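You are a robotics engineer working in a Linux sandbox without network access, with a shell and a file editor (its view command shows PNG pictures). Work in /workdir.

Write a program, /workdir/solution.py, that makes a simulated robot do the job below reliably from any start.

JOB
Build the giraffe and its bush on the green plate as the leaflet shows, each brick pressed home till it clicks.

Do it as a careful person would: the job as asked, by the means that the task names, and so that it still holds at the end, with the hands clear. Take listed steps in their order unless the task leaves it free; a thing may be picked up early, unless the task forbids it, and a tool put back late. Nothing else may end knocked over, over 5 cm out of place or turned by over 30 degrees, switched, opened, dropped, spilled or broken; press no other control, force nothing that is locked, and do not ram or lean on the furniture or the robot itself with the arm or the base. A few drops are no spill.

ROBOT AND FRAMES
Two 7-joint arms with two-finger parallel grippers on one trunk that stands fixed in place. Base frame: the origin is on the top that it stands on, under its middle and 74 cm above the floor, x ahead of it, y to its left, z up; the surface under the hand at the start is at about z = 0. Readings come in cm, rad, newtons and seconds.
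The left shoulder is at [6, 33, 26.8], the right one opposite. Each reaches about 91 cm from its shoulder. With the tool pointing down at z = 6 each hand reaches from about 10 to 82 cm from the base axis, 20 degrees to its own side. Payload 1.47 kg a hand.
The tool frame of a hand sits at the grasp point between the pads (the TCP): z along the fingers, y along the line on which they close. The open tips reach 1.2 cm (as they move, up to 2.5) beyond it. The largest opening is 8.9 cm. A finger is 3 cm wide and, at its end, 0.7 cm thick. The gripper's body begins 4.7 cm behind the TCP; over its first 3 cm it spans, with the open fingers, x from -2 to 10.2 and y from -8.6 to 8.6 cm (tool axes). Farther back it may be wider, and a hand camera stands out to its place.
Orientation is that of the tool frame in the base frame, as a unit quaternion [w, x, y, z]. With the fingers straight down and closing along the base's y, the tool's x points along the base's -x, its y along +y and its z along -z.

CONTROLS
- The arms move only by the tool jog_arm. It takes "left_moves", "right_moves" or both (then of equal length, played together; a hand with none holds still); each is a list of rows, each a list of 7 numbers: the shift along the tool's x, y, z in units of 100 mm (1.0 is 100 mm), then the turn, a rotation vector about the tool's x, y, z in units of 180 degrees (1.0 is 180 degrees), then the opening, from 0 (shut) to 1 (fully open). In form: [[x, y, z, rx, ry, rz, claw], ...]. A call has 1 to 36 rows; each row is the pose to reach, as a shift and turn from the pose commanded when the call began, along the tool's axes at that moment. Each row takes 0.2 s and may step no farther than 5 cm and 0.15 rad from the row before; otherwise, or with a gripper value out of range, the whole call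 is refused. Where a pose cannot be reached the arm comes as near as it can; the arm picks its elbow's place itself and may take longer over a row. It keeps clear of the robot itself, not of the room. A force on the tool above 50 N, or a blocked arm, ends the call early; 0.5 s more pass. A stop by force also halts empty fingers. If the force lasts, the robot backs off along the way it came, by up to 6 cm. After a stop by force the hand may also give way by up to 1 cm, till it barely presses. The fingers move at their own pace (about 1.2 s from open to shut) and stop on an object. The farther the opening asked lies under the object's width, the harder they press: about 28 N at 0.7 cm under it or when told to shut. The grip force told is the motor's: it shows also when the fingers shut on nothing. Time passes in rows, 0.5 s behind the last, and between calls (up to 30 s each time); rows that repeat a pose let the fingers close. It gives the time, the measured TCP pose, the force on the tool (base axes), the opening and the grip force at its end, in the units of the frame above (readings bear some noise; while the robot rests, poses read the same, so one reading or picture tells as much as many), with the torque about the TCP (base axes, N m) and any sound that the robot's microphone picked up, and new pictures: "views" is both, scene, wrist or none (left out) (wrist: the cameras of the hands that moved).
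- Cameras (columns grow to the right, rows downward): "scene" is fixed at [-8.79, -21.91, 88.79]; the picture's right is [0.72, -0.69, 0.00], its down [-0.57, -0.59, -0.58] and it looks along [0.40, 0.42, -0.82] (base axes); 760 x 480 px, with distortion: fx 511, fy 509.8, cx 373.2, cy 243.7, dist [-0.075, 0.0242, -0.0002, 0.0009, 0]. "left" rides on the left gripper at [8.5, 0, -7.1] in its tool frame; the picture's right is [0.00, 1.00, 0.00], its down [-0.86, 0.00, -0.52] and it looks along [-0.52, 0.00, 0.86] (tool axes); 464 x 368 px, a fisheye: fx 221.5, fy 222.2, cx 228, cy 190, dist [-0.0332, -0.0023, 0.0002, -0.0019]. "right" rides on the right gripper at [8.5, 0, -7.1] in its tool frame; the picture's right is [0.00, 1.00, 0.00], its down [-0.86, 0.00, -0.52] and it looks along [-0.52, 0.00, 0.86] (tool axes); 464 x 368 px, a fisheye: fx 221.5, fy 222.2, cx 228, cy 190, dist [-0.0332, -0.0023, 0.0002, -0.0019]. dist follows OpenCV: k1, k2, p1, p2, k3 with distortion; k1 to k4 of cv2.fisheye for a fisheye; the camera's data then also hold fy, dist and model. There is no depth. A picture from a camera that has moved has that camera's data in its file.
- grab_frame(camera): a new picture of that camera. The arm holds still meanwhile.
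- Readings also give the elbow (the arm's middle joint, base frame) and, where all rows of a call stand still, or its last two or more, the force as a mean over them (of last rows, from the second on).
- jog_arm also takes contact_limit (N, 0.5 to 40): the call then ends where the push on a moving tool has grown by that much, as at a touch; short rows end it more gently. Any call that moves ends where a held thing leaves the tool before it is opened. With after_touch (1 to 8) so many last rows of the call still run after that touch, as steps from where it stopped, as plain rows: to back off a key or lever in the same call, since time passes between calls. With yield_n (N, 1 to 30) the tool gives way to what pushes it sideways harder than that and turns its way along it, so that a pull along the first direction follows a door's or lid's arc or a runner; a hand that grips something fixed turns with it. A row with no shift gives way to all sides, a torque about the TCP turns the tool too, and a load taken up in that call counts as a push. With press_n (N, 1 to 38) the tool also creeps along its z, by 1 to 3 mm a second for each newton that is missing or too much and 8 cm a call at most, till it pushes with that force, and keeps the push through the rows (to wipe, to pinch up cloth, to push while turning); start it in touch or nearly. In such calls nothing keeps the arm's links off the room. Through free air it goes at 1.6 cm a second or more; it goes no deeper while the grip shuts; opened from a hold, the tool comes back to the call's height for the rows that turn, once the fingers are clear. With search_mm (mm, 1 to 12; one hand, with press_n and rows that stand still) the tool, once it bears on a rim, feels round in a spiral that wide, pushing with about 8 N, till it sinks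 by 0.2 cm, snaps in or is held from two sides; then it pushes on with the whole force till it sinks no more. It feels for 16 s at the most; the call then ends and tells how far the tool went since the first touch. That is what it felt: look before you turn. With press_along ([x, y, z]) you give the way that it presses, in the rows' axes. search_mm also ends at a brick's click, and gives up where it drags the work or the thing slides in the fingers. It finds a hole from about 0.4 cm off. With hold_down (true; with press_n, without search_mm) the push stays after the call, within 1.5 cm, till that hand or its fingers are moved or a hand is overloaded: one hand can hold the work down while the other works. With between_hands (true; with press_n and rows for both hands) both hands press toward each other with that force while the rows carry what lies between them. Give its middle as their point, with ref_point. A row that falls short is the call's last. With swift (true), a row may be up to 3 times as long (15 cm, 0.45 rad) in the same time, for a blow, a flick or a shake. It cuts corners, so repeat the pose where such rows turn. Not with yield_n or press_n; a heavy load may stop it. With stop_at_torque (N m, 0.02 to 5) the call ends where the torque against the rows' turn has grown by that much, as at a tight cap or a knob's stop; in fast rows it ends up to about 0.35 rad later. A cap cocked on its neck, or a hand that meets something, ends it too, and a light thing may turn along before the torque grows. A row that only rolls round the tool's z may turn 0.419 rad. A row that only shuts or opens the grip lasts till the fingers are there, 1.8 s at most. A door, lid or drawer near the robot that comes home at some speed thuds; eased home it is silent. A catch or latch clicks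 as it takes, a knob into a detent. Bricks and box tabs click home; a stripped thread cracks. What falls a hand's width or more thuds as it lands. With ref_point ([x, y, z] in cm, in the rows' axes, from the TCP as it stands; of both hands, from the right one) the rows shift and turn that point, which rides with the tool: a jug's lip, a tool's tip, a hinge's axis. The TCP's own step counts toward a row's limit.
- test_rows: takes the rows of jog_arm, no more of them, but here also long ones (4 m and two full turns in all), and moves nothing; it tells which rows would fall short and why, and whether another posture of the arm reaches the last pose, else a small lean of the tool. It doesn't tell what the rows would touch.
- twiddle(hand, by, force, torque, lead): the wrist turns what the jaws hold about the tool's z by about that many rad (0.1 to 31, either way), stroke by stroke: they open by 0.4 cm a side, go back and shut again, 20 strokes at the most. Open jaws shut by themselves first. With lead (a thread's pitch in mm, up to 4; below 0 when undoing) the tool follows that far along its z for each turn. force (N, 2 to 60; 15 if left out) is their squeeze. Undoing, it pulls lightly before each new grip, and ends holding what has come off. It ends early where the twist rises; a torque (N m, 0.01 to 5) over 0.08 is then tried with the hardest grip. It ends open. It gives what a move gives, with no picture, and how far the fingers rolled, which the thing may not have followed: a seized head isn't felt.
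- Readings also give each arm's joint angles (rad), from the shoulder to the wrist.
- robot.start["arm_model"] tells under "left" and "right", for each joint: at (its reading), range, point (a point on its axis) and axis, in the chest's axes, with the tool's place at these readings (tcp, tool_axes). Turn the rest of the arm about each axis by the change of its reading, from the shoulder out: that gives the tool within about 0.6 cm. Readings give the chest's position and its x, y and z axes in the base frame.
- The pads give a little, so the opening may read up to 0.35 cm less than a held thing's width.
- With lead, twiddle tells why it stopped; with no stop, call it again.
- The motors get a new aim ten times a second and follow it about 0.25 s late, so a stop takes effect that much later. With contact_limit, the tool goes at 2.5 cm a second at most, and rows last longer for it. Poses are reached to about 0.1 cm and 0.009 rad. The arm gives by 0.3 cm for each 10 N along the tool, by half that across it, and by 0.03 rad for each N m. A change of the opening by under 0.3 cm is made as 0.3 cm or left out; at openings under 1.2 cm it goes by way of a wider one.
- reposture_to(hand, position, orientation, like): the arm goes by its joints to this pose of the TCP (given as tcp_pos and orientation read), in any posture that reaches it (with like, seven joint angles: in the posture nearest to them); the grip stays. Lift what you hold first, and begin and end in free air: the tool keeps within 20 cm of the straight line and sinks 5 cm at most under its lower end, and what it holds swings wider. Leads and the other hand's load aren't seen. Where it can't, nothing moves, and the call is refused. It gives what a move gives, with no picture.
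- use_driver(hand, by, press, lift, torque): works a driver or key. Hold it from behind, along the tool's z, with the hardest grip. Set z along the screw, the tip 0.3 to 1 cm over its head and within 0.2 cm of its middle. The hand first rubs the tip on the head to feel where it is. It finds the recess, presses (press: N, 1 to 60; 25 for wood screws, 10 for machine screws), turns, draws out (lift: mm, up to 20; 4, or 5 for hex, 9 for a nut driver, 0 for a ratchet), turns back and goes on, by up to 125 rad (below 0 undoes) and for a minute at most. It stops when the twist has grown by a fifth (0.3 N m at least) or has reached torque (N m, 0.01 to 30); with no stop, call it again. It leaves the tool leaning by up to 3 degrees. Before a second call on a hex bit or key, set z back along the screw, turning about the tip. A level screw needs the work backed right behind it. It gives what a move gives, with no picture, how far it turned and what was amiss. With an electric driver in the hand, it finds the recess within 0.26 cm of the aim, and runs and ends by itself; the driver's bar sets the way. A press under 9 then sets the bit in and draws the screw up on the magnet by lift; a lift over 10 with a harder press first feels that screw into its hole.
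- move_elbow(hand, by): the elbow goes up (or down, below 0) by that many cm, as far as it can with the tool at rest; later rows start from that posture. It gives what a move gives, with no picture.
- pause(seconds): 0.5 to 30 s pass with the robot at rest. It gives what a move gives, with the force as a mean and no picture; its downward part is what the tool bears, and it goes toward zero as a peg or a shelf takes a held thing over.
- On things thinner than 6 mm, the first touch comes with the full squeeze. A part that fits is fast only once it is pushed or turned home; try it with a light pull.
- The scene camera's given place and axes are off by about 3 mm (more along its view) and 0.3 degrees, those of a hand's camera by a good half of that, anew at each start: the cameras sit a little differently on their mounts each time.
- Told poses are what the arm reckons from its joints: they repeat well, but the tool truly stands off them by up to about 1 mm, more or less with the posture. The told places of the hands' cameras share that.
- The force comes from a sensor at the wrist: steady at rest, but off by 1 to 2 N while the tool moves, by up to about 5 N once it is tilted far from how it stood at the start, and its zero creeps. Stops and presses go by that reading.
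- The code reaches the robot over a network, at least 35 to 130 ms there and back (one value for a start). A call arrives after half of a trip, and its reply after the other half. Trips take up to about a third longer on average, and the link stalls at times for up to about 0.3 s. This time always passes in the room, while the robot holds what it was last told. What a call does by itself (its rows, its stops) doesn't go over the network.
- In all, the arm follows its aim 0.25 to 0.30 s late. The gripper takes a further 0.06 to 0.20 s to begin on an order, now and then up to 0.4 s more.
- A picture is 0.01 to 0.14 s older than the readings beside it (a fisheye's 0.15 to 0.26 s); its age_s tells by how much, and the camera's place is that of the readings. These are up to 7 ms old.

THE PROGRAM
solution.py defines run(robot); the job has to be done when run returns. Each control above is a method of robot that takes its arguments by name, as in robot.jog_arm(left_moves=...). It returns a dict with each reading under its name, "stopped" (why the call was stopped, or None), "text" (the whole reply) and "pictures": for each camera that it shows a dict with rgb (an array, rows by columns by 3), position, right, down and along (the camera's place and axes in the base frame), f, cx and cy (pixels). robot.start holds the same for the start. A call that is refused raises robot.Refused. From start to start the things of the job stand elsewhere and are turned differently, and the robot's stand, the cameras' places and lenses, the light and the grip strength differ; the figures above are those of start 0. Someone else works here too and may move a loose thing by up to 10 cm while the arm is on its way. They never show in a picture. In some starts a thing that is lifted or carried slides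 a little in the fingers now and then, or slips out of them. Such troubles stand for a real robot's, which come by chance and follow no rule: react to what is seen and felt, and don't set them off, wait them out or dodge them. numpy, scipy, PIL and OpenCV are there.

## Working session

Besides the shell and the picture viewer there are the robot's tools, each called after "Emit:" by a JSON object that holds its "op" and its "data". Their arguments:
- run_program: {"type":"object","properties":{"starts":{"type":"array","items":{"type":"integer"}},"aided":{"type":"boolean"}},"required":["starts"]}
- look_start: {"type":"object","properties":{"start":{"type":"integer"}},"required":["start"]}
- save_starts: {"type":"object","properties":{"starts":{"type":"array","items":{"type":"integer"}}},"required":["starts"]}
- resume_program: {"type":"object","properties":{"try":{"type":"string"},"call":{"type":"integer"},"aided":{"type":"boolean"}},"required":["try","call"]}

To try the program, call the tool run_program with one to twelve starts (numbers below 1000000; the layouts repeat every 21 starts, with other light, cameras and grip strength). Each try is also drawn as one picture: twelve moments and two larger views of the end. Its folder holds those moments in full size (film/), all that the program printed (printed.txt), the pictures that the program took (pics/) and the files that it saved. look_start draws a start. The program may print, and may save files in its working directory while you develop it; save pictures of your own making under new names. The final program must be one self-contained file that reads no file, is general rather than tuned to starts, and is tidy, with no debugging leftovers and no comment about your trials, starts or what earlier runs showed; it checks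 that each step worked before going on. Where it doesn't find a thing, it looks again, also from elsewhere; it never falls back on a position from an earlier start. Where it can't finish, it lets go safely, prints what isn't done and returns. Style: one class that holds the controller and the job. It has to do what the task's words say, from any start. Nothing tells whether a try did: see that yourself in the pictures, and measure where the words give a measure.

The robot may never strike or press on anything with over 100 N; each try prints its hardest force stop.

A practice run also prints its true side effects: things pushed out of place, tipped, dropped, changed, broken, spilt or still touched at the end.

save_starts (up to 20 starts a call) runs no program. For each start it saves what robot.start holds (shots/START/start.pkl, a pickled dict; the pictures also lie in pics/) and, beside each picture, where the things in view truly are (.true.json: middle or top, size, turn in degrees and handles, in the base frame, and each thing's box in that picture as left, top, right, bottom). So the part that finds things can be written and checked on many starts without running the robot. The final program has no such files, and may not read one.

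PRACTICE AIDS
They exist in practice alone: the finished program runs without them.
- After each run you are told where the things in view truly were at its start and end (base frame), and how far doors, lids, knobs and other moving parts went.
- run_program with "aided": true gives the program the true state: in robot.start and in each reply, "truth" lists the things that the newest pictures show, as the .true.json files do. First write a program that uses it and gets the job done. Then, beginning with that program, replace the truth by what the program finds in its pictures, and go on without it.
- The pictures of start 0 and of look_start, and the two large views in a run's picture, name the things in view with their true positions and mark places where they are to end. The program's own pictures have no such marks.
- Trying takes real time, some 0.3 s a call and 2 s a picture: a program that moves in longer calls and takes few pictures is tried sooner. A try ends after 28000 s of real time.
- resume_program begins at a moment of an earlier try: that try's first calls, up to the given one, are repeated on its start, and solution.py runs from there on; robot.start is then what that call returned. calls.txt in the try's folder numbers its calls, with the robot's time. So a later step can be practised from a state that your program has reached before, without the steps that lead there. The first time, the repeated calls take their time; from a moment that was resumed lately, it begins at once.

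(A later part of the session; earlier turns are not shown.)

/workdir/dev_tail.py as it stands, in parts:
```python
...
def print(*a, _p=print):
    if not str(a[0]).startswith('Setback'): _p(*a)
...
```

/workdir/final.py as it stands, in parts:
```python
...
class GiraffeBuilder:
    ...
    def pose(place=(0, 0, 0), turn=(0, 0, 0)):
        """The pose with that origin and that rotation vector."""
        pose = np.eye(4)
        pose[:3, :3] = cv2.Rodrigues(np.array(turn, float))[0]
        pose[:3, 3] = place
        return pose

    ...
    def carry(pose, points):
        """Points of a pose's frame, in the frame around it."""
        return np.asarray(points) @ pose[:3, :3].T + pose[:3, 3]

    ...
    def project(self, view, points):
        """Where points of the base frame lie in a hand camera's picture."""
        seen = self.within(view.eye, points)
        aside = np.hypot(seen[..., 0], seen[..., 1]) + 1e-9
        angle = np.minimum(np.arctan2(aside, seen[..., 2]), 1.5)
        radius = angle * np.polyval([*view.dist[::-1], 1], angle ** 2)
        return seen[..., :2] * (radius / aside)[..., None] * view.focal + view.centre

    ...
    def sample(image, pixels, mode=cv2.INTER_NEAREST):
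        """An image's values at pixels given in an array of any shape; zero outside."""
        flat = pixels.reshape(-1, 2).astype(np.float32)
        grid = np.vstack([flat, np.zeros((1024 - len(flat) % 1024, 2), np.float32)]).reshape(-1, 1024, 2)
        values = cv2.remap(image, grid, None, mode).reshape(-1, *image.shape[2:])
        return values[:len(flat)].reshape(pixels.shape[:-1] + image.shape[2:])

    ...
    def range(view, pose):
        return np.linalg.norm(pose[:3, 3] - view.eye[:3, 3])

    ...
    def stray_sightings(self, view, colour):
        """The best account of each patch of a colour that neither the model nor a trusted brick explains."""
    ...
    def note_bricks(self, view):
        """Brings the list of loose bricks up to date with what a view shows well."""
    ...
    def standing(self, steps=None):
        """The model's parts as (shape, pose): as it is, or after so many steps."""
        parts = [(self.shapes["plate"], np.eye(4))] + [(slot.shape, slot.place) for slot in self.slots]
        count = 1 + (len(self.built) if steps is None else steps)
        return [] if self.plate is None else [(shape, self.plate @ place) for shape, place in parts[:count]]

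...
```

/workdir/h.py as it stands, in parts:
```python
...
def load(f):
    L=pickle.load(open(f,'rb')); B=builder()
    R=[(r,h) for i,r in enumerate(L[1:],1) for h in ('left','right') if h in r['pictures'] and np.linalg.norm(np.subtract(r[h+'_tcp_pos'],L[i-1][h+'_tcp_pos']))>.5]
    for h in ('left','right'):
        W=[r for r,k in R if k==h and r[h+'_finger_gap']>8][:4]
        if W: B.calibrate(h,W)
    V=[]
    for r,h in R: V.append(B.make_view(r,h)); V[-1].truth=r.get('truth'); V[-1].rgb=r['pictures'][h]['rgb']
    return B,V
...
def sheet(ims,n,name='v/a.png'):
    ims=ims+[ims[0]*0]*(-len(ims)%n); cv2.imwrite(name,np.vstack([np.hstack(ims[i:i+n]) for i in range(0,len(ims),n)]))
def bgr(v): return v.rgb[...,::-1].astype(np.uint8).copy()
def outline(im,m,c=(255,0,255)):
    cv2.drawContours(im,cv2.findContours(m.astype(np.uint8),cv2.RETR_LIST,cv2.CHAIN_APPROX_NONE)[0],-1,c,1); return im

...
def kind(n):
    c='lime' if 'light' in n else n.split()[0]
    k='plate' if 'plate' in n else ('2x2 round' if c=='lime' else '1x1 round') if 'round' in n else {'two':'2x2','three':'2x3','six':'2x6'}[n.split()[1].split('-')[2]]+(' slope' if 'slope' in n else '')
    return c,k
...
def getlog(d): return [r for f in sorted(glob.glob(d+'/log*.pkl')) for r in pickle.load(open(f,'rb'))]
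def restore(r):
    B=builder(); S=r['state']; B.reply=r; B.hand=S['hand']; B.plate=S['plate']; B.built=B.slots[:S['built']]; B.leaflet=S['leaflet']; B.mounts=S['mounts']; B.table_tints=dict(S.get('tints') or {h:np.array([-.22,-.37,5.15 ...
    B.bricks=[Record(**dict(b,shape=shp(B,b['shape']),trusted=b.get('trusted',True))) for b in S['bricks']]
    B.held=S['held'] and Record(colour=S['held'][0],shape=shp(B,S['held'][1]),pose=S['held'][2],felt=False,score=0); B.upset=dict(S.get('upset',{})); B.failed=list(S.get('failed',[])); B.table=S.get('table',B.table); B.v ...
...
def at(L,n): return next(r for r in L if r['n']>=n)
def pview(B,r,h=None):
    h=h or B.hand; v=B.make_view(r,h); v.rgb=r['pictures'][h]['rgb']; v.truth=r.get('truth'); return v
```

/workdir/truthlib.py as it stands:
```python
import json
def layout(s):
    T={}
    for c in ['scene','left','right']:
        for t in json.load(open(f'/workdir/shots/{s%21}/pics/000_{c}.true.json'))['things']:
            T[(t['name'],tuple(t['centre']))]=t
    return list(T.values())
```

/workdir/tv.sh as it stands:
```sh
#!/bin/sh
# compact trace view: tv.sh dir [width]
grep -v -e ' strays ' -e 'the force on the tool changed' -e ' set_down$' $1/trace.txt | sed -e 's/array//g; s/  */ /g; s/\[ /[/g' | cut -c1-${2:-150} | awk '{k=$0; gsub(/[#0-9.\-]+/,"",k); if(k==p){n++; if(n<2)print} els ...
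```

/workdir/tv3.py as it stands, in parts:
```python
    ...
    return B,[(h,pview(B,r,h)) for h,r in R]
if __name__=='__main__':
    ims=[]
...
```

```bash
cd /workdir; cat > tp.py <<'E'
from h import *
def show(d,ns,colour=None,zoom=None):
    L=getlog(d); ims=[]
    for n in ns:
        k=next(i for i,r in enumerate(L) if r['n']>=n and r.get('pictures')); r=L[k]; B=restore(L[k+1]); v=pview(B,r,list(r['pictures'])[-1])
        im=cv2.resize(bgr(v),None,fx=2,fy=2,interpolation=cv2.INTER_CUBIC)
        for b in B.bricks:
            if colour in (None,b.colour):
                c=B.project(v,B.carry(b.pose,b.shape.outline))*2+.5; cv2.polylines(im,[np.int32(cv2.convexHull(np.float32(c)))],True,(255,0,255) if b.trusted else (255,255,0),1,cv2.LINE_AA)
                if not b.trusted and (zoom is None or np.hypot(*(b.pose[:2,3]-zoom))<9): print(r['n'],b.colour,b.shape.name,[x is b.shape for x in b.shape.kind.fallen].index(True) if b.shape is not b.shape.kind else 'up',b.pose[:3,3].round(1),'tilt %.2f m%.2f rg%.0f'%(np.arccos(min(1,b.pose[2,2])),b.merit,b.range))
        if zoom is not None:
            c=np.int32(B.project(v,np.r_[zoom,2.])*2); im=cv2.getRectSubPix(im,(500,420),(float(c[0]),float(c[1])))
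        cv2.putText(im,str(r['n']),(5,20),0,.6,(255,255,255),2); ims.append(im)
    return ims
if __name__=='__main__':
    sheet(show('runs/029_start232',[283,287,305],'yellow',np.array([25.5,12]))+show('runs/029_start229',[1638,1645,1713],'yellow',np.array([34.4,0])),3)
E
python tp.py; ./tv.sh runs/029_start229 170 | grep -v -e ' aim ' -e ' touch ' -e ' rub ' -e ' press ' | sed -n '/STEP 3/,$p' | head -50
```

```text
#140 t244.6 cpu23 STEP 3 yellow 2x2
 #144 move right y2x2 [37.97 8.5 0. ] tilt0.0 m2.07 rg19 r52 psi10 p-0 gap4.7 cost1.0 r24 psi48 p-0
 #151 FORCED SLIP yellow 2x2 at [33.63 -0.16 9.86]
!! #152 move: RuntimeError('the brick has slipped out of the fingers')
 #152 RECOVER
 #155 gather {('yellow', '2x2'): ([32.07, -2.91, 0. ])}
 #155 look_at [32.07 -2.91 0. ] (24, 30, 35)
 #161 look_at [32.87 -10.71 0. ] (24, 30, 35)
   ...x3
#273 t428.1 cpu59 STEP 3 yellow 2x2
 #273 gather {('yellow', '2x2'): ([32.07, -2.91, 0. ])}
 #328 move left o2x2 [30.73 4.77 0. ] tilt0.0 m2.08 rg19 r38 psi3 p0 gap4.7 cost16.0 ROUGH [0. 0. 0.]
 #496 move left y2x2 [18.85 12.18 0. ] tilt0.0 m1.99 rg19 r24 psi-32 p0 gap4.7 cost2.1 r52 psi-15 p0
 #522 plug travel 0.44 clicks 1 bias [0. 0.]
 #524 gather {('yellow', '2x2'): ([32.07, -2.91, 0. ])}
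 #646 move right o2x2 [29.13 7.63 0. ] tilt0.0 m2.06 rg19 r47 psi-18 p-0 gap4.7 cost16.2 ROUGH [-0. 0. 0.]
 #656 move right o2x2 [29.01 7.59 0. ] tilt0.0 m2.18 rg19 r47 psi0 p-0 gap4.7 cost16.0 ROUGH [-0. 0. 0.]
   ...x8
#726 t1171.6 cpu217 STEP 4 yellow 2x2
 #726 gather {('yellow', '2x2'): ([32.07, -2.91, 0. ])}
 #726 move right o2x2 [29. 7.45 0. ] tilt0.0 m2.20 rg19 r47 psi-0 p-0 gap4.7 cost16.0 ROUGH [-0. 0. 0.]
 #736 move right o2x2 [28.95 7.56 0. ] tilt0.0 m2.16 rg19 r47 psi-0 p0 gap4.7 cost16.0 ROUGH [0. 0. 0.]
   ...x8
 #878 move right y2x2 [16.23 17.38 0. ] tilt0.0 m1.95 rg20 r52 psi-65 p-0 gap4.7 cost21.5 ROUGH [-0. 0. 0.]
 #892 gather {('yellow', '2x2'): ([20., 12., 0.])}
 #895 move right o2x2 [28.96 7.55 0. ] tilt0.0 m2.11 rg19 r47 psi-1 p-0 gap4.7 cost16.0 ROUGH [-0. 0. 0.]
 #906 move right o2x2 [28.98 7.54 0. ] tilt0.0 m2.16 rg19 r47 psi0 p-0 gap4.7 cost16.0 ROUGH [-0. 0. 0.]
   ...x8
 #986 move right y2x2 [20.01 12.07 0. ] tilt0.0 m2.16 rg19 r47 psi-0 p0 gap4.7 cost1.0 r29 psi-34 p0
 #993 FORCED SLIP yellow 2x2 at [23.98 6.5 9.85]
!! #994 move: RuntimeError('the brick has slipped out of the fingers')
 #994 RECOVER
 #997 gather {('yellow', '2x2'): ([25.56, 3.57, 0. ])}
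 #997 look_at [19.36 11.74 0. ] (12, 20, 30)
 #1021 move left o2x2 [28.82 7.51 0. ] tilt0.0 m2.04 rg19 r34 psi19 p0 gap4.7 cost16.2 ROUGH [0. 0. 0.]
 #1031 move left o2x2 [29.02 7.42 0. ] tilt0.0 m1.98 rg19 r34 psi0 p0 gap4.7 cost16.0 ROUGH [0. 0. 0.]
   ...x8
#1104 t1857.2 cpu391 STEP 4 yellow 2x2
 #1104 gather {('yellow', '2x2'): ([25.56, 3.57, 0. ])}
 #1104 move left o2x2 [29.04 7.42 0. ] tilt0.0 m1.95 rg19 r34 psi0 p0 gap4.7 cost16.0 ROUGH [0. 0. 0.]
 #1115 move left o2x2 [29.06 7.47 0. ] tilt0.0 m1.96 rg19 r34 psi-0 p0 gap4.7 cost16.0 ROUGH [0. 0. 0.]
   ...x8
 #1195 move left y2x2 [19.3 11.44 0. ] tilt0.0 m2.15 rg19 r25 psi42 p0 gap4.7 cost1.9 r54 psi-23 p0
 #1215 plug travel 0.41 clicks 1 bias [0. 0.]
 #1217 gather {('yellow', '2x2'): ([25.56, 3.57, 0. ])}
 #1223 move left o2x2 [28.94 7.48 0. ] tilt0.0 m1.93 rg19 r34 psi0 p0 gap4.7 cost16.0 ROUGH [0. 0. 0.]
 #1234 move left o2x2 [29.03 7.41 0. ] tilt0.0 m1.93 rg19 r34 psi0 p0 gap4.7 cost16.0 ROUGH [0. 0. 0.]
   ...x8
#1311 t2221.2 cpu464 STEP 5 yellow 2x6
 #1311 gather {('yellow', '2x2'): ([25.56, 3.57, 0. ])}Traceback (most recent call last):
  File "/workdir/tp.py", line 16, in <module>
    sheet(show('runs/029_start232',[283,287,305],'yellow',np.array([25.5,12]))+show('runs/029_start229',[1638,1645,1713],'yellow',np.array([34.4,0])),3)
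          ~~~~^^^^^^^^^^^^^^^^^^^^^^^^^^^^^^^^^^^^^^^^^^^^^^^^^^^^^^^^^^^^^^^^
  File "/workdir/tp.py", line 5, in show
    k=next(i for i,r in enumerate(L) if r['n']>=n and r.get('pictures')); r=L[k]; B=restore(L[k+1]); v=pview(B,r,list(r['pictures'])[-1])
                                                                                                       ~~~~~^^^^^^^^^^^^^^^^^^^^^^^^^^^^^
  File "/workdir/h.py", line 45, in pview
    h=h or B.hand; v=B.make_view(r,h); v.rgb=r['pictures'][h]['rgb']; v.truth=r.get('truth'); return v
                     ~~~~~~~~~~~^^^^^
  File "<string>", line 269, in make_view
  File "<string>", line 262, in told_tool
KeyError: 'left_orientation'
```

View /workdir/v/a.png

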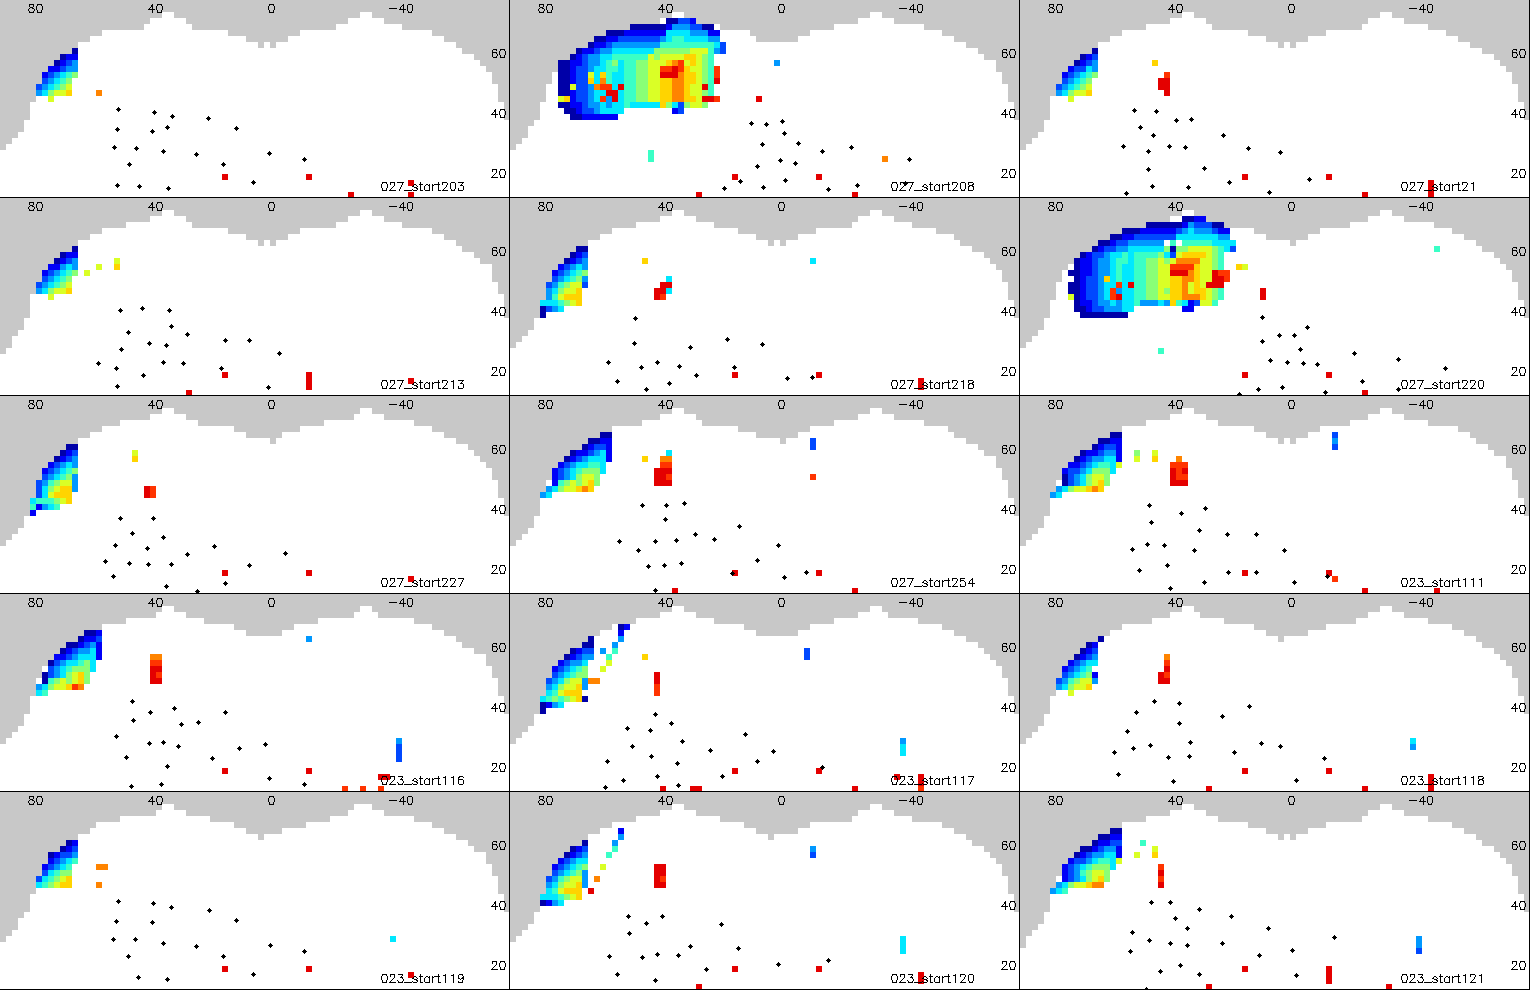

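```bash
cd /workdir; cat >> h.py <<'E'
_getlog=getlog
def getlog(d):
    L=_getlog(d)
    for i in range(1,len(L)):
        if L[i]['call']=='grab_frame': L[i]={**L[i-1],**L[i]}
    return L
E
python tp.py
```

```text
284 yellow 2x6 0 [25.2 10.   1. ] tilt 0.02 m1.98 rg27
288 yellow 2x6 0 [25.4 11.3  1. ] tilt 0.01 m1.78 rg21
315 yellow 2x6 0 [26.  10.5  2.9] tilt 0.03 m2.02 rg37
315 yellow 2x6 0 [25.4 11.3  1. ] tilt 0.01 m1.73 rg21
1644 yellow 2x2 slope up [34.3  1.5  0. ] tilt 0.00 m1.76 rg46
1644 yellow 2x2 2 [35.1 -2.5  0.5] tilt 0.25 m1.44 rg45
1644 yellow 2x2 slope up [38.7  3.5  0. ] tilt 0.00 m2.22 rg20
1647 yellow 2x2 slope up [34.3  1.5  0. ] tilt 0.00 m1.76 rg46
1647 yellow 2x2 2 [35.1 -2.5  0.5] tilt 0.25 m1.44 rg45
1647 yellow 2x2 slope up [38.7  3.4  0. ] tilt 0.00 m2.20 rg20
1723 yellow 2x2 slope up [34.6  1.5  0. ] tilt 0.00 m1.81 rg45
1723 yellow 2x2 slope up [38.7  3.4  0. ] tilt 0.00 m2.19 rg20
```

View /workdir/v/a.png

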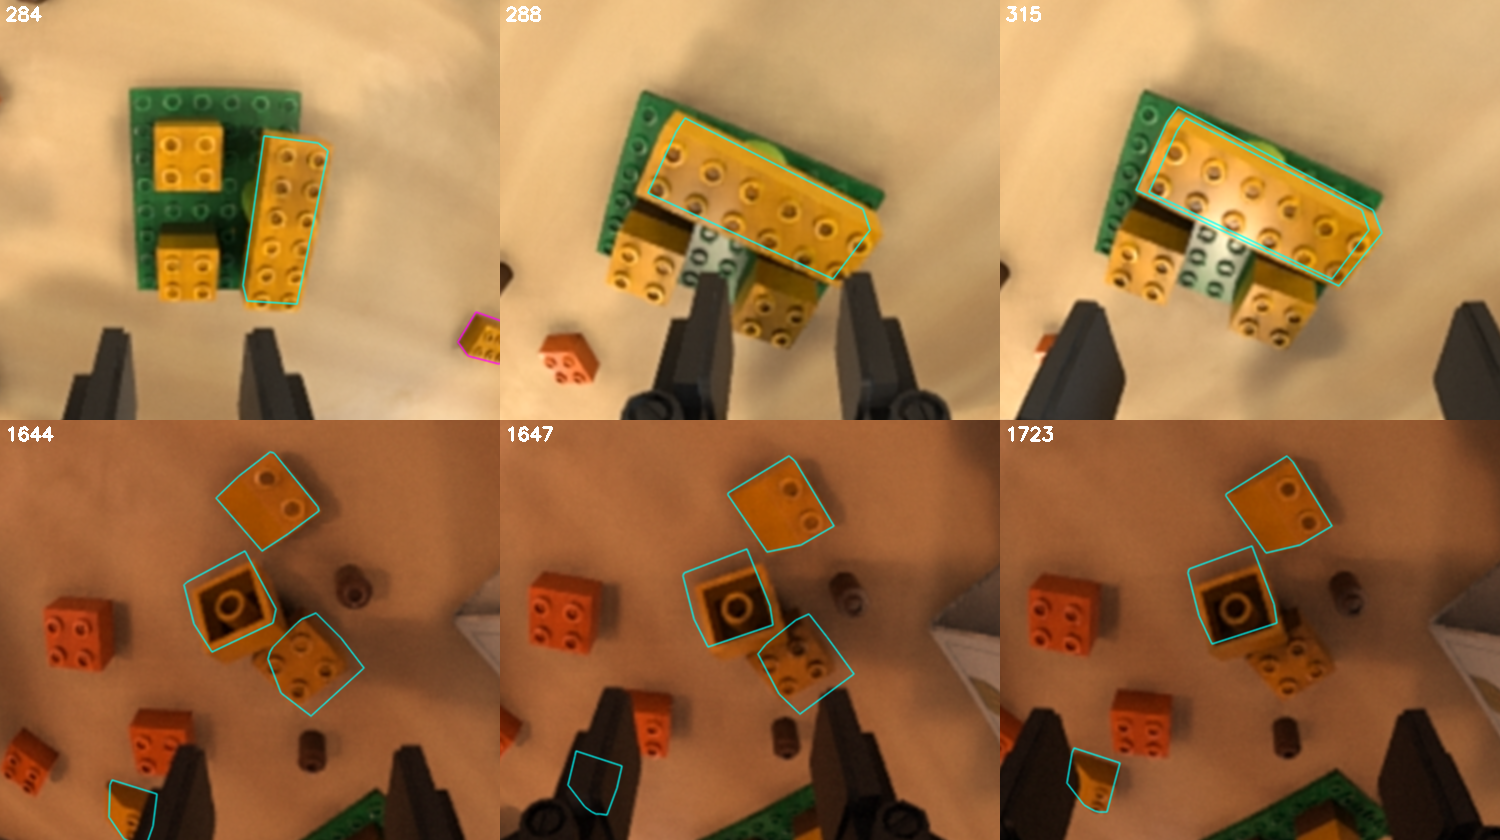

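```bash
cd /workdir; cat > /tmp/a.py <<'E'
import sys; sys.path.insert(0,'/workdir')
import os; os.chdir('/workdir')
from h import *
L=getlog('runs/029_start232')
for n in (284,288):
    r=at(L,n); B=restore(r); v=pview(B,r); f=B.stray_sighting
    def g(view,colour,shape,guess,known,others):
        s=f(view,colour,shape,guess,known,others)
        if shape.name=='2x6' and guess[2,2]>.99: print(n,[x is shape for x in shape.kind.fallen].index(True),guess[:3,3].round(1),s and (s.pose[:3,3].round(1),round(s.merit,2)))
        return s
    B.stray_sighting=g; list(B.stray_sightings(v,'yellow'))
E
python /tmp/a.py; for d in runs/0*; do [ -f $d/trace.txt ] && awk -v d=$d '/STEP/{s=$0} / move /{m=$0} /FORCED|drop/{f=NR} /left the tool/{if(NR-f>2||!f){sub(/.*\[\] /,"",$0); sub(/.*thud.\] /,"",$0); split(s,a,"STEP"); split(m,b,"[][]"); print d, a[2], "from", b[2], "at", $0}}' $d/trace.txt; done | cut -c6-130
```

```text
284 0 [25.9 10.6  3. ] (array([25.2, 10. ,  1. ]), np.float64(1.99))
284 1 [26.  10.7  3. ] (array([25.9, 10.7,  3. ]), np.float64(1.17))
284 1 [25.4 10.1  1.1] (array([26.1, 10.8,  2.9]), np.float64(1.08))
284 0 [25.3 10.   1.1] (array([25.9, 10.6,  2.9]), np.float64(1.86))
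284 3 [26.2 10.8  3. ] (array([25.8, 10.9,  3.1]), np.float64(1.12))
284 3 [26.1 10.9  3. ] (array([25.7, 11. ,  3.1]), np.float64(1.21))
284 1 [25.1  9.7  0. ] (array([26. , 10.5,  2.9]), np.float64(0.08))
284 3 [25.6 10.2  1.1] (array([26.1, 11. ,  2.9]), np.float64(0.86))
284 3 [25.6 10.3  1.1] (array([26.1, 11. ,  2.9]), np.float64(1.06))
284 0 [25.   9.6  0. ] (array([25.8, 10.3,  3.3]), np.float64(0.81))
288 1 [26.1 10.4  3. ] (array([26.1, 10.3,  3. ]), np.float64(1.16))
288 0 [26.  10.6  3. ] (array([25.4, 11.3,  1. ]), np.float64(1.77))
288 3 [26.2 10.2  3. ] (array([26. ,  9.8,  3.1]), np.float64(1.4))
288 3 [26.2 10.3  3. ] (array([26.2, 10. ,  3. ]), np.float64(1.03))
288 1 [25.7 11.3  1.1] None
288 0 [25.5 11.5  1.1] None
288 3 [25.8 11.   1.1] None
288 3 [25.7 11.2  1.1] None
015_start12  5 yellow 2x6 from  at [26.99 -1.47 11.72] F [0.2, -0.7, 0.0] gap 0.0
019_start10  0 lime 2x2 round from  at [ 28.04 -12.     9.39] F [0.0, 0.1, -0.3] gap 0.0
019_start12  15 brown 1x1 round from  at [35.7  23.99 25.29] F [0.4, -0.7, 0.5] gap 0.0
019_start12  15 brown 1x1 round from  at [35.64 24.02 26.57] F [0.4, -0.9, 0.4] gap 0.0
019_start12  15 brown 1x1 round from  at !! #673 move: RuntimeError('the left hand did not get through: stopped in row 1 (lef
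019_start17  9 yellow 2x2 slope from  at [16.45 32.2   4.51] F [0.4, 0.5, -0.1] gap 0.0
019_start17  9 yellow 2x2 slope from  at [16.03 30.93  4.56] F [0.4, 0.2, 0.4] gap 0.0
019_start20  16 brown 1x1 round from  at [31.96  5.99  9.59] F [-0.1, 0.0, -0.4] gap 0.0
019_start20  16 brown 1x1 round from  at [26.92 16.95 25.26] F [-0.4, 0.2, 0.3] gap 0.0
021_start20  from 15.75  9.67  0.02 at [ 7.02 13.6  27.18] F [0.2, 0.5, -0.3] gap 0.0
022_start108  1 brown 2x2 from 30.36 38.8   0.   at [30.36 26.04  9.65] F [-0.1, 0.2, 0.4] gap 0.0
022_start110  9 yellow 2x2 slope from 30.75 39.5   0.   at [30.3  26.53 15.68] F [-0.2, 0.1, -0.1] gap 0.0
022_start113  10 orange 2x2 from 32.05 38.91  0.   at [32.9  35.25 15.59] F [-0.9, 0.1, -0.5] gap 0.0
022_start116  4 yellow 2x2 from 43.2  44.88  0.   at [43.18 40.05 13.28] F [-0.1, -0.2, 0.2] gap 0.0
022_start116  11 yellow 2x2 from 40.7 30.8  0.  at [38.84 25.47 17.51] F [-0.6, 0.5, -0.5] gap 0.0
022_start116  14 yellow 2x3 slope from 44.75 44.89  0.12 at [45.22 44.4   9.68] F [-0.4, -0.1, 0.3] gap 0.0
022_start116  14 yellow 2x3 slope from 45.48 44.18  0.05 at [42.48 43.14  5.07] F [-0.3, -0.3, 0.6] gap 0.0
023_start121  14 yellow 2x3 slope from  30.51 -15.8    0.   at [ 30.63 -15.82   9.62] F [-0.2, 1.0, 1.0] gap 0.0
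023_start123  2 brown 2x2 from 36.55 29.47  0.   at [34.48 21.63  9.54] F [0.2, 0.1, -0.3] gap 0.0
027_start208  1 brown 2x2 from  30.65 -33.04   0.04 at [ 31.03 -37.65  10.69] F [-0.1, -0.2, -0.4] gap 0.0
027_start227  8 yellow 2x2 from 23.87 53.74  0.   at [23.79 53.76  9.66] F [0.2, 0.5, -0.2] gap 0.0
027_start227  10 orange 2x2 from 33.46 36.02  0.   at [33.43 35.95  9.59] F [0.2, 0.8, -0.6] gap 0.0
029_start208  9 yellow 2x2 slope from 18.88 -3.    0.   at [18.95 -3.    9.55] F [-0.1, -0.1, 0.0] gap 0.0
029_start235  0 lime 2x2 round from 24.56 10.96  1.03 at [24.55 10.91 10.63] F [0.2, 0.8, 0.0] gap 0.0
029_start241  13 yellow 2x3 from  39.99 -25.57   0.07 at [24.35  4.4   5.75] F [1.1, 0.1, 1.3] gap 2.73
```

```bash
cd /workdir; cat > tq.py <<'E'
# builds a test set of near views of displaced bricks
from h import *
cases=[]
for d in sorted(glob.glob('runs/02[1-9]_*'))+sorted(glob.glob('runs/03*')):
    try: L=getlog(d)
    except Exception: continue
    count={}
    for r in L:
        S=r['state']
        if not r.get('pictures') or not S.get('upset') or S['held'] or not r.get('truth') or S['plate'] is None or 'tints' not in S: continue
        h=S['hand']
        if h not in r['pictures']: continue
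        B=restore(r); v=None
        for t in r['truth']:
            try: k=kind(t['name'])
            except Exception: continue
            if k not in S['upset']: continue
            c=np.array(t['centre'])
            if any(np.linalg.norm(B.carry(p,[0,0,1.18])-c)<.3 for s,p in B.standing()[1:]): continue
            v=v or pview(B,r,h)
            if np.linalg.norm(c-v.eye[:3,3])>25 or B.sample(v.clear,B.project(v,c+np.array([[2,0,0],[-2,0,0],[0,2,0],[0,-2,0]]))).min()==0: continue
            key=(k,tuple(np.round(c/.5)))
            count[key]=count.get(key,0)+1
            if count[key]<=2: cases.append(dict(d=d,r=r,kind=k,t=t))
pickle.dump(cases,open('/tmp/cases.pkl','wb')); print(len(cases)); print(cases[-1]['t'])
E
time python tq.py
```

```text
323
{'name': 'yellow two-by-three brick', 'centre': [25.4, 6.8, 1.2], 'size': [4.8, 3.2, 2.3], 'yaw': -72.0, 'tilt': 0, 'foot_top_z': [0.0, 2.3]}
real	1m4.887s
user	1m2.232s
sys	0m2.375s
```

```bash
cd /workdir; cat > tr.py <<'E'
# evaluates stray perception on /tmp/cases.pkl; "bare": with no brick of the colour known beforehand
from h import *
from multiprocessing import Pool
cv2.setNumThreads(1)
C=pickle.load(open('/tmp/cases.pkl','rb'))
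def one(i):
    c=C[i]; r=c['r']; B=restore(r); v=pview(B,r); t=c['t']; t0=time.process_time()
    if 'bare' in sys.argv: B.bricks=[b for b in B.bricks if b.colour!=c['kind'][0]]
    B.note_bricks(v); cen=np.array(t['centre'])
    mid=lambda b:B.carry(b.pose@getattr(b.shape,'lie',np.eye(4)),[0,0,1.18])
    near=[b for b in B.bricks if b.colour==c['kind'][0] and np.linalg.norm(mid(b)-cen)<3 and b.clock==v.clock]
    b=min(near,key=lambda b:np.linalg.norm(mid(b)-cen),default=None)
    if b is None: return i,'miss',0,0,time.process_time()-t0
    e=np.linalg.norm(mid(b)-cen); up=(b.pose@getattr(b.shape,'lie',np.eye(4)))[2,2]; dt=abs(np.degrees(np.arccos(np.clip(up,-1,1)))-t['tilt'])
    return i,'kind' if b.shape.name!=c['kind'][1] else 'off' if e>.7 else 'tilt' if dt>20 else 'ok',round(float(b.merit),2),round(float(e),1),time.process_time()-t0
if __name__=='__main__':
    R=Pool(2).map(one,range(len(C)),4); pickle.dump(R,open('/tmp/res.pkl','wb'))
    from collections import Counter
    print(Counter(x[1] for x in R),'cpu/view %.1f'%np.mean([x[4] for x in R]))
    for i,s,m,e,_ in R:
        if s!='ok': c=C[i]; print(i,s,m,e,c['d'][5:],c['r']['n'],c['kind'],c['t']['centre'],c['t']['tilt'])
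E
time OMP_NUM_THREADS=1 python tr.py bare
```

```text
Counter({'ok': 251, 'miss': 32, 'off': 26, 'kind': 9, 'tilt': 5}) cpu/view 1.0
0 miss 0 0 027_start203 49 ('brown', '2x2') [24.2, 55.4, 1.2] 0
6 miss 0 0 027_start203 199 ('yellow', '2x2') [41.5, 37.6, 1.2] 0
9 kind 1.31 0.5 027_start203 203 ('yellow', '2x2') [41.5, 37.6, 1.2] 0
12 miss 0 0 027_start203 220 ('yellow', '2x2') [23.6, 50.5, 1.6] 90
14 miss 0 0 027_start203 249 ('yellow', '2x2') [24.5, 51.1, 1.2] 0
21 kind 1.48 1.1 027_start203 414 ('yellow', '2x6') [34.8, 11.8, 2.7] 19
22 off 1.66 0.8 027_start203 424 ('yellow', '2x6') [34.8, 11.8, 2.7] 19
25 miss 0 0 027_start208 67 ('brown', '2x2') [23.2, -15.9, 2.2] 0
29 miss 0 0 027_start208 90 ('brown', '2x2') [28.6, -14.3, 2.2] 180
42 miss 0 0 027_start208 435 ('yellow', '2x2 slope') [22.9, -16.3, 8.0] 1
43 miss 0 0 027_start208 458 ('yellow', '2x2 slope') [22.6, -16.1, 8.0] 0
44 off 1.56 1.8 027_start208 463 ('yellow', '2x2 slope') [22.6, -16.1, 8.0] 0
48 miss 0 0 027_start208 597 ('yellow', '2x2 slope') [27.3, -20.4, 8.0] 0
54 kind 1.74 0.1 027_start21 207 ('yellow', '2x2') [22.5, 46.0, 1.2] 0
56 miss 0 0 027_start21 212 ('yellow', '2x2') [22.5, 46.0, 1.2] 0
63 tilt 1.62 0.3 027_start21 286 ('yellow', '2x2') [36.0, 45.9, 1.7] 128
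111 tilt 1.8 0.3 027_start218 516 ('orange', '2x2') [34.3, 27.5, 1.2] 180
123 miss 0 0 027_start220 255 ('brown', '2x2') [43.4, 11.5, 1.2] 180
125 miss 0 0 027_start220 414 ('brown', '2x2') [39.9, 22.1, 1.2] 0
131 off 1.31 2.2 027_start227 112 ('brown', '2x2') [30.5, 26.2, 1.6] 90
147 miss 0 0 027_start254 112 ('brown', '2x2') [22.4, 37.3, 1.2] 0
155 miss 0 0 027_start254 240 ('brown', '2x2') [33.5, 49.4, 1.2] 0
158 off 1.7 0.7 027_start254 267 ('brown', '2x2') [30.9, 13.5, 2.3] 13
160 miss 0 0 027_start254 331 ('brown', '2x2') [35.9, 38.9, 1.6] 90
161 miss 0 0 027_start254 421 ('brown', '2x2') [35.9, 38.9, 1.6] 90
162 miss 0 0 027_start254 823 ('brown', '2x2') [35.9, 49.9, 1.6] 90
167 miss 0 0 027_start254 926 ('yellow', '2x2') [34.0, 48.4, 1.6] 90
172 miss 0 0 027_start254 954 ('yellow', '2x2') [32.0, 52.4, 1.2] 0
175 kind 1.42 0.7 027_start254 965 ('yellow', '2x2') [42.3, 44.7, 1.2] 0
176 miss 0 0 029_start208 67 ('brown', '2x2') [12.1, -2.7, 1.2] 0
179 miss 0 0 029_start208 69 ('brown', '2x2') [22.8, -13.8, 2.2] 0
188 miss 0 0 029_start208 305 ('orange', '2x2') [27.2, 1.3, 1.6] 90
190 off 1.97 0.9 029_start208 388 ('yellow', '2x2 slope') [18.5, -3.6, 0.6] 140
200 miss 0 0 029_start213 518 ('yellow', '2x2 slope') [28.9, 23.7, 7.6] 0
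201 tilt 1.84 0.5 029_start220 67 ('brown', '2x2') [26.5, -19.9, 2.2] 0
202 tilt 1.77 0.7 029_start220 95 ('brown', '2x2') [26.5, -19.9, 2.2] 0
206 miss 0 0 029_start220 180 ('brown', '2x2') [25.3, 2.1, 2.3] 41
207 miss 0 0 029_start220 248 ('brown', '2x2') [25.3, 2.1, 2.3] 41
210 kind 1.5 1.1 029_start220 369 ('yellow', '2x2') [27.6, -18.4, 3.2] 88
214 kind 2.1 0.2 029_start220 433 ('yellow', '2x2') [12.1, 15.8, 1.2] 0
223 miss 0 0 029_start229 155 ('yellow', '2x2') [34.7, -2.8, 1.2] 0
224 miss 0 0 029_start229 155 ('yellow', '2x2') [34.4, 0.6, 1.7] 135
225 miss 0 0 029_start229 170 ('yellow', '2x2') [34.7, -2.8, 1.2] 0
226 miss 0 0 029_start229 170 ('yellow', '2x2') [34.4, 0.6, 1.7] 135
234 kind 2.04 0.8 029_start229 1021 ('yellow', '2x2') [19.4, 11.4, 1.2] 0
244 kind 2.01 2.5 029_start229 1599 ('yellow', '2x6') [24.3, -47.4, 1.2] 0
252 miss 0 0 029_start232 107 ('brown', '2x2') [33.5, 38.3, 1.6] 90
255 off 2.03 2.1 029_start232 224 ('yellow', '2x2') [28.4, 16.4, 4.1] 1
256 kind 1.65 0.6 029_start232 233 ('yellow', '2x2') [28.4, 16.4, 4.1] 1
258 off 1.99 2.1 029_start232 284 ('yellow', '2x6') [25.9, 10.5, 4.1] 0
259 off 1.77 2.1 029_start232 288 ('yellow', '2x6') [25.9, 10.5, 4.1] 0
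262 off 1.53 1.5 029_start235 64 ('lime', '2x2 round') [29.0, 30.0, 2.5] 2
265 off 2.06 0.8 029_start235 110 ('lime', '2x2 round') [34.6, 21.8, 2.0] 2
267 off 2.02 0.8 029_start235 124 ('lime', '2x2 round') [24.5, 11.0, 2.0] 2
269 off 1.84 0.8 029_start235 133 ('lime', '2x2 round') [25.2, 11.0, 3.2] 10
270 off 1.94 0.9 029_start235 154 ('lime', '2x2 round') [25.2, 11.0, 3.2] 10
271 off 1.96 0.9 029_start235 167 ('lime', '2x2 round') [25.3, 10.9, 3.0] 8
272 off 1.99 0.8 029_start235 171 ('lime', '2x2 round') [25.3, 11.0, 3.0] 8
273 off 1.83 1.1 029_start235 215 ('lime', '2x2 round') [35.2, 23.2, 2.0] 2
275 off 1.96 0.9 029_start235 229 ('lime', '2x2 round') [19.9, 10.5, 2.0] 1
276 off 1.74 0.9 029_start235 241 ('lime', '2x2 round') [33.5, 12.0, 2.0] 2
277 off 1.92 0.9 029_start235 253 ('lime', '2x2 round') [16.9, 10.5, 2.0] 1
278 miss 0 0 029_start235 265 ('lime', '2x2 round') [29.7, 10.6, 3.5] 18
279 miss 0 0 029_start235 269 ('lime', '2x2 round') [29.7, 10.6, 3.5] 18
280 off 1.82 0.9 029_start235 347 ('lime', '2x2 round') [30.0, 10.4, 3.4] 17
281 off 1.72 0.9 029_start235 349 ('lime', '2x2 round') [30.0, 10.4, 3.4] 17
283 off 1.68 1.1 029_start235 372 ('lime', '2x2 round') [35.2, 25.2, 2.0] 1
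284 off 2.03 0.9 029_start235 384 ('lime', '2x2 round') [21.5, 10.6, 2.0] 1
285 off 1.66 0.8 029_start235 398 ('lime', '2x2 round') [33.4, 18.1, 2.0] 4
287 tilt 1.67 0.3 029_start235 424 ('lime', '2x2 round') [29.0, 30.0, 2.0] 1
288 off 1.71 0.9 029_start235 436 ('lime', '2x2 round') [24.5, 13.6, 2.0] 2
289 off 1.78 0.8 029_start235 447 ('lime', '2x2 round') [32.7, 17.7, 2.0] 2
real	2m58.462s
user	5m49.159s
sys	0m1.498s
```

```bash
cd /workdir; cat > ts2.py <<'E'
from h import *
C=pickle.load(open('/tmp/cases.pkl','rb')); ims=[]
I=[int(a) for a in sys.argv[1:]] or [x[0] for x in pickle.load(open('/tmp/res.pkl','rb')) if x[1] in('miss','kind') and '235' not in C[x[0]]['d']]
for i in I:
    c=C[i]; B=restore(c['r']); v=pview(B,c['r']); p=B.project(v,np.array(c['t']['centre']))
    big=cv2.resize(bgr(v),None,fx=2,fy=2,interpolation=cv2.INTER_CUBIC); outline(big,cv2.resize(v.colours[c['kind'][0]],None,fx=2,fy=2,interpolation=cv2.INTER_NEAREST),(255,255,0))
    im=cv2.getRectSubPix(big,(190,190),(float(2*p[0]),float(2*p[1]))); cv2.putText(im,str(i),(3,14),0,.5,(255,255,255),2); ims.append(im)
sheet(ims,8)
E
python ts2.py
```

```text
(no output)
```

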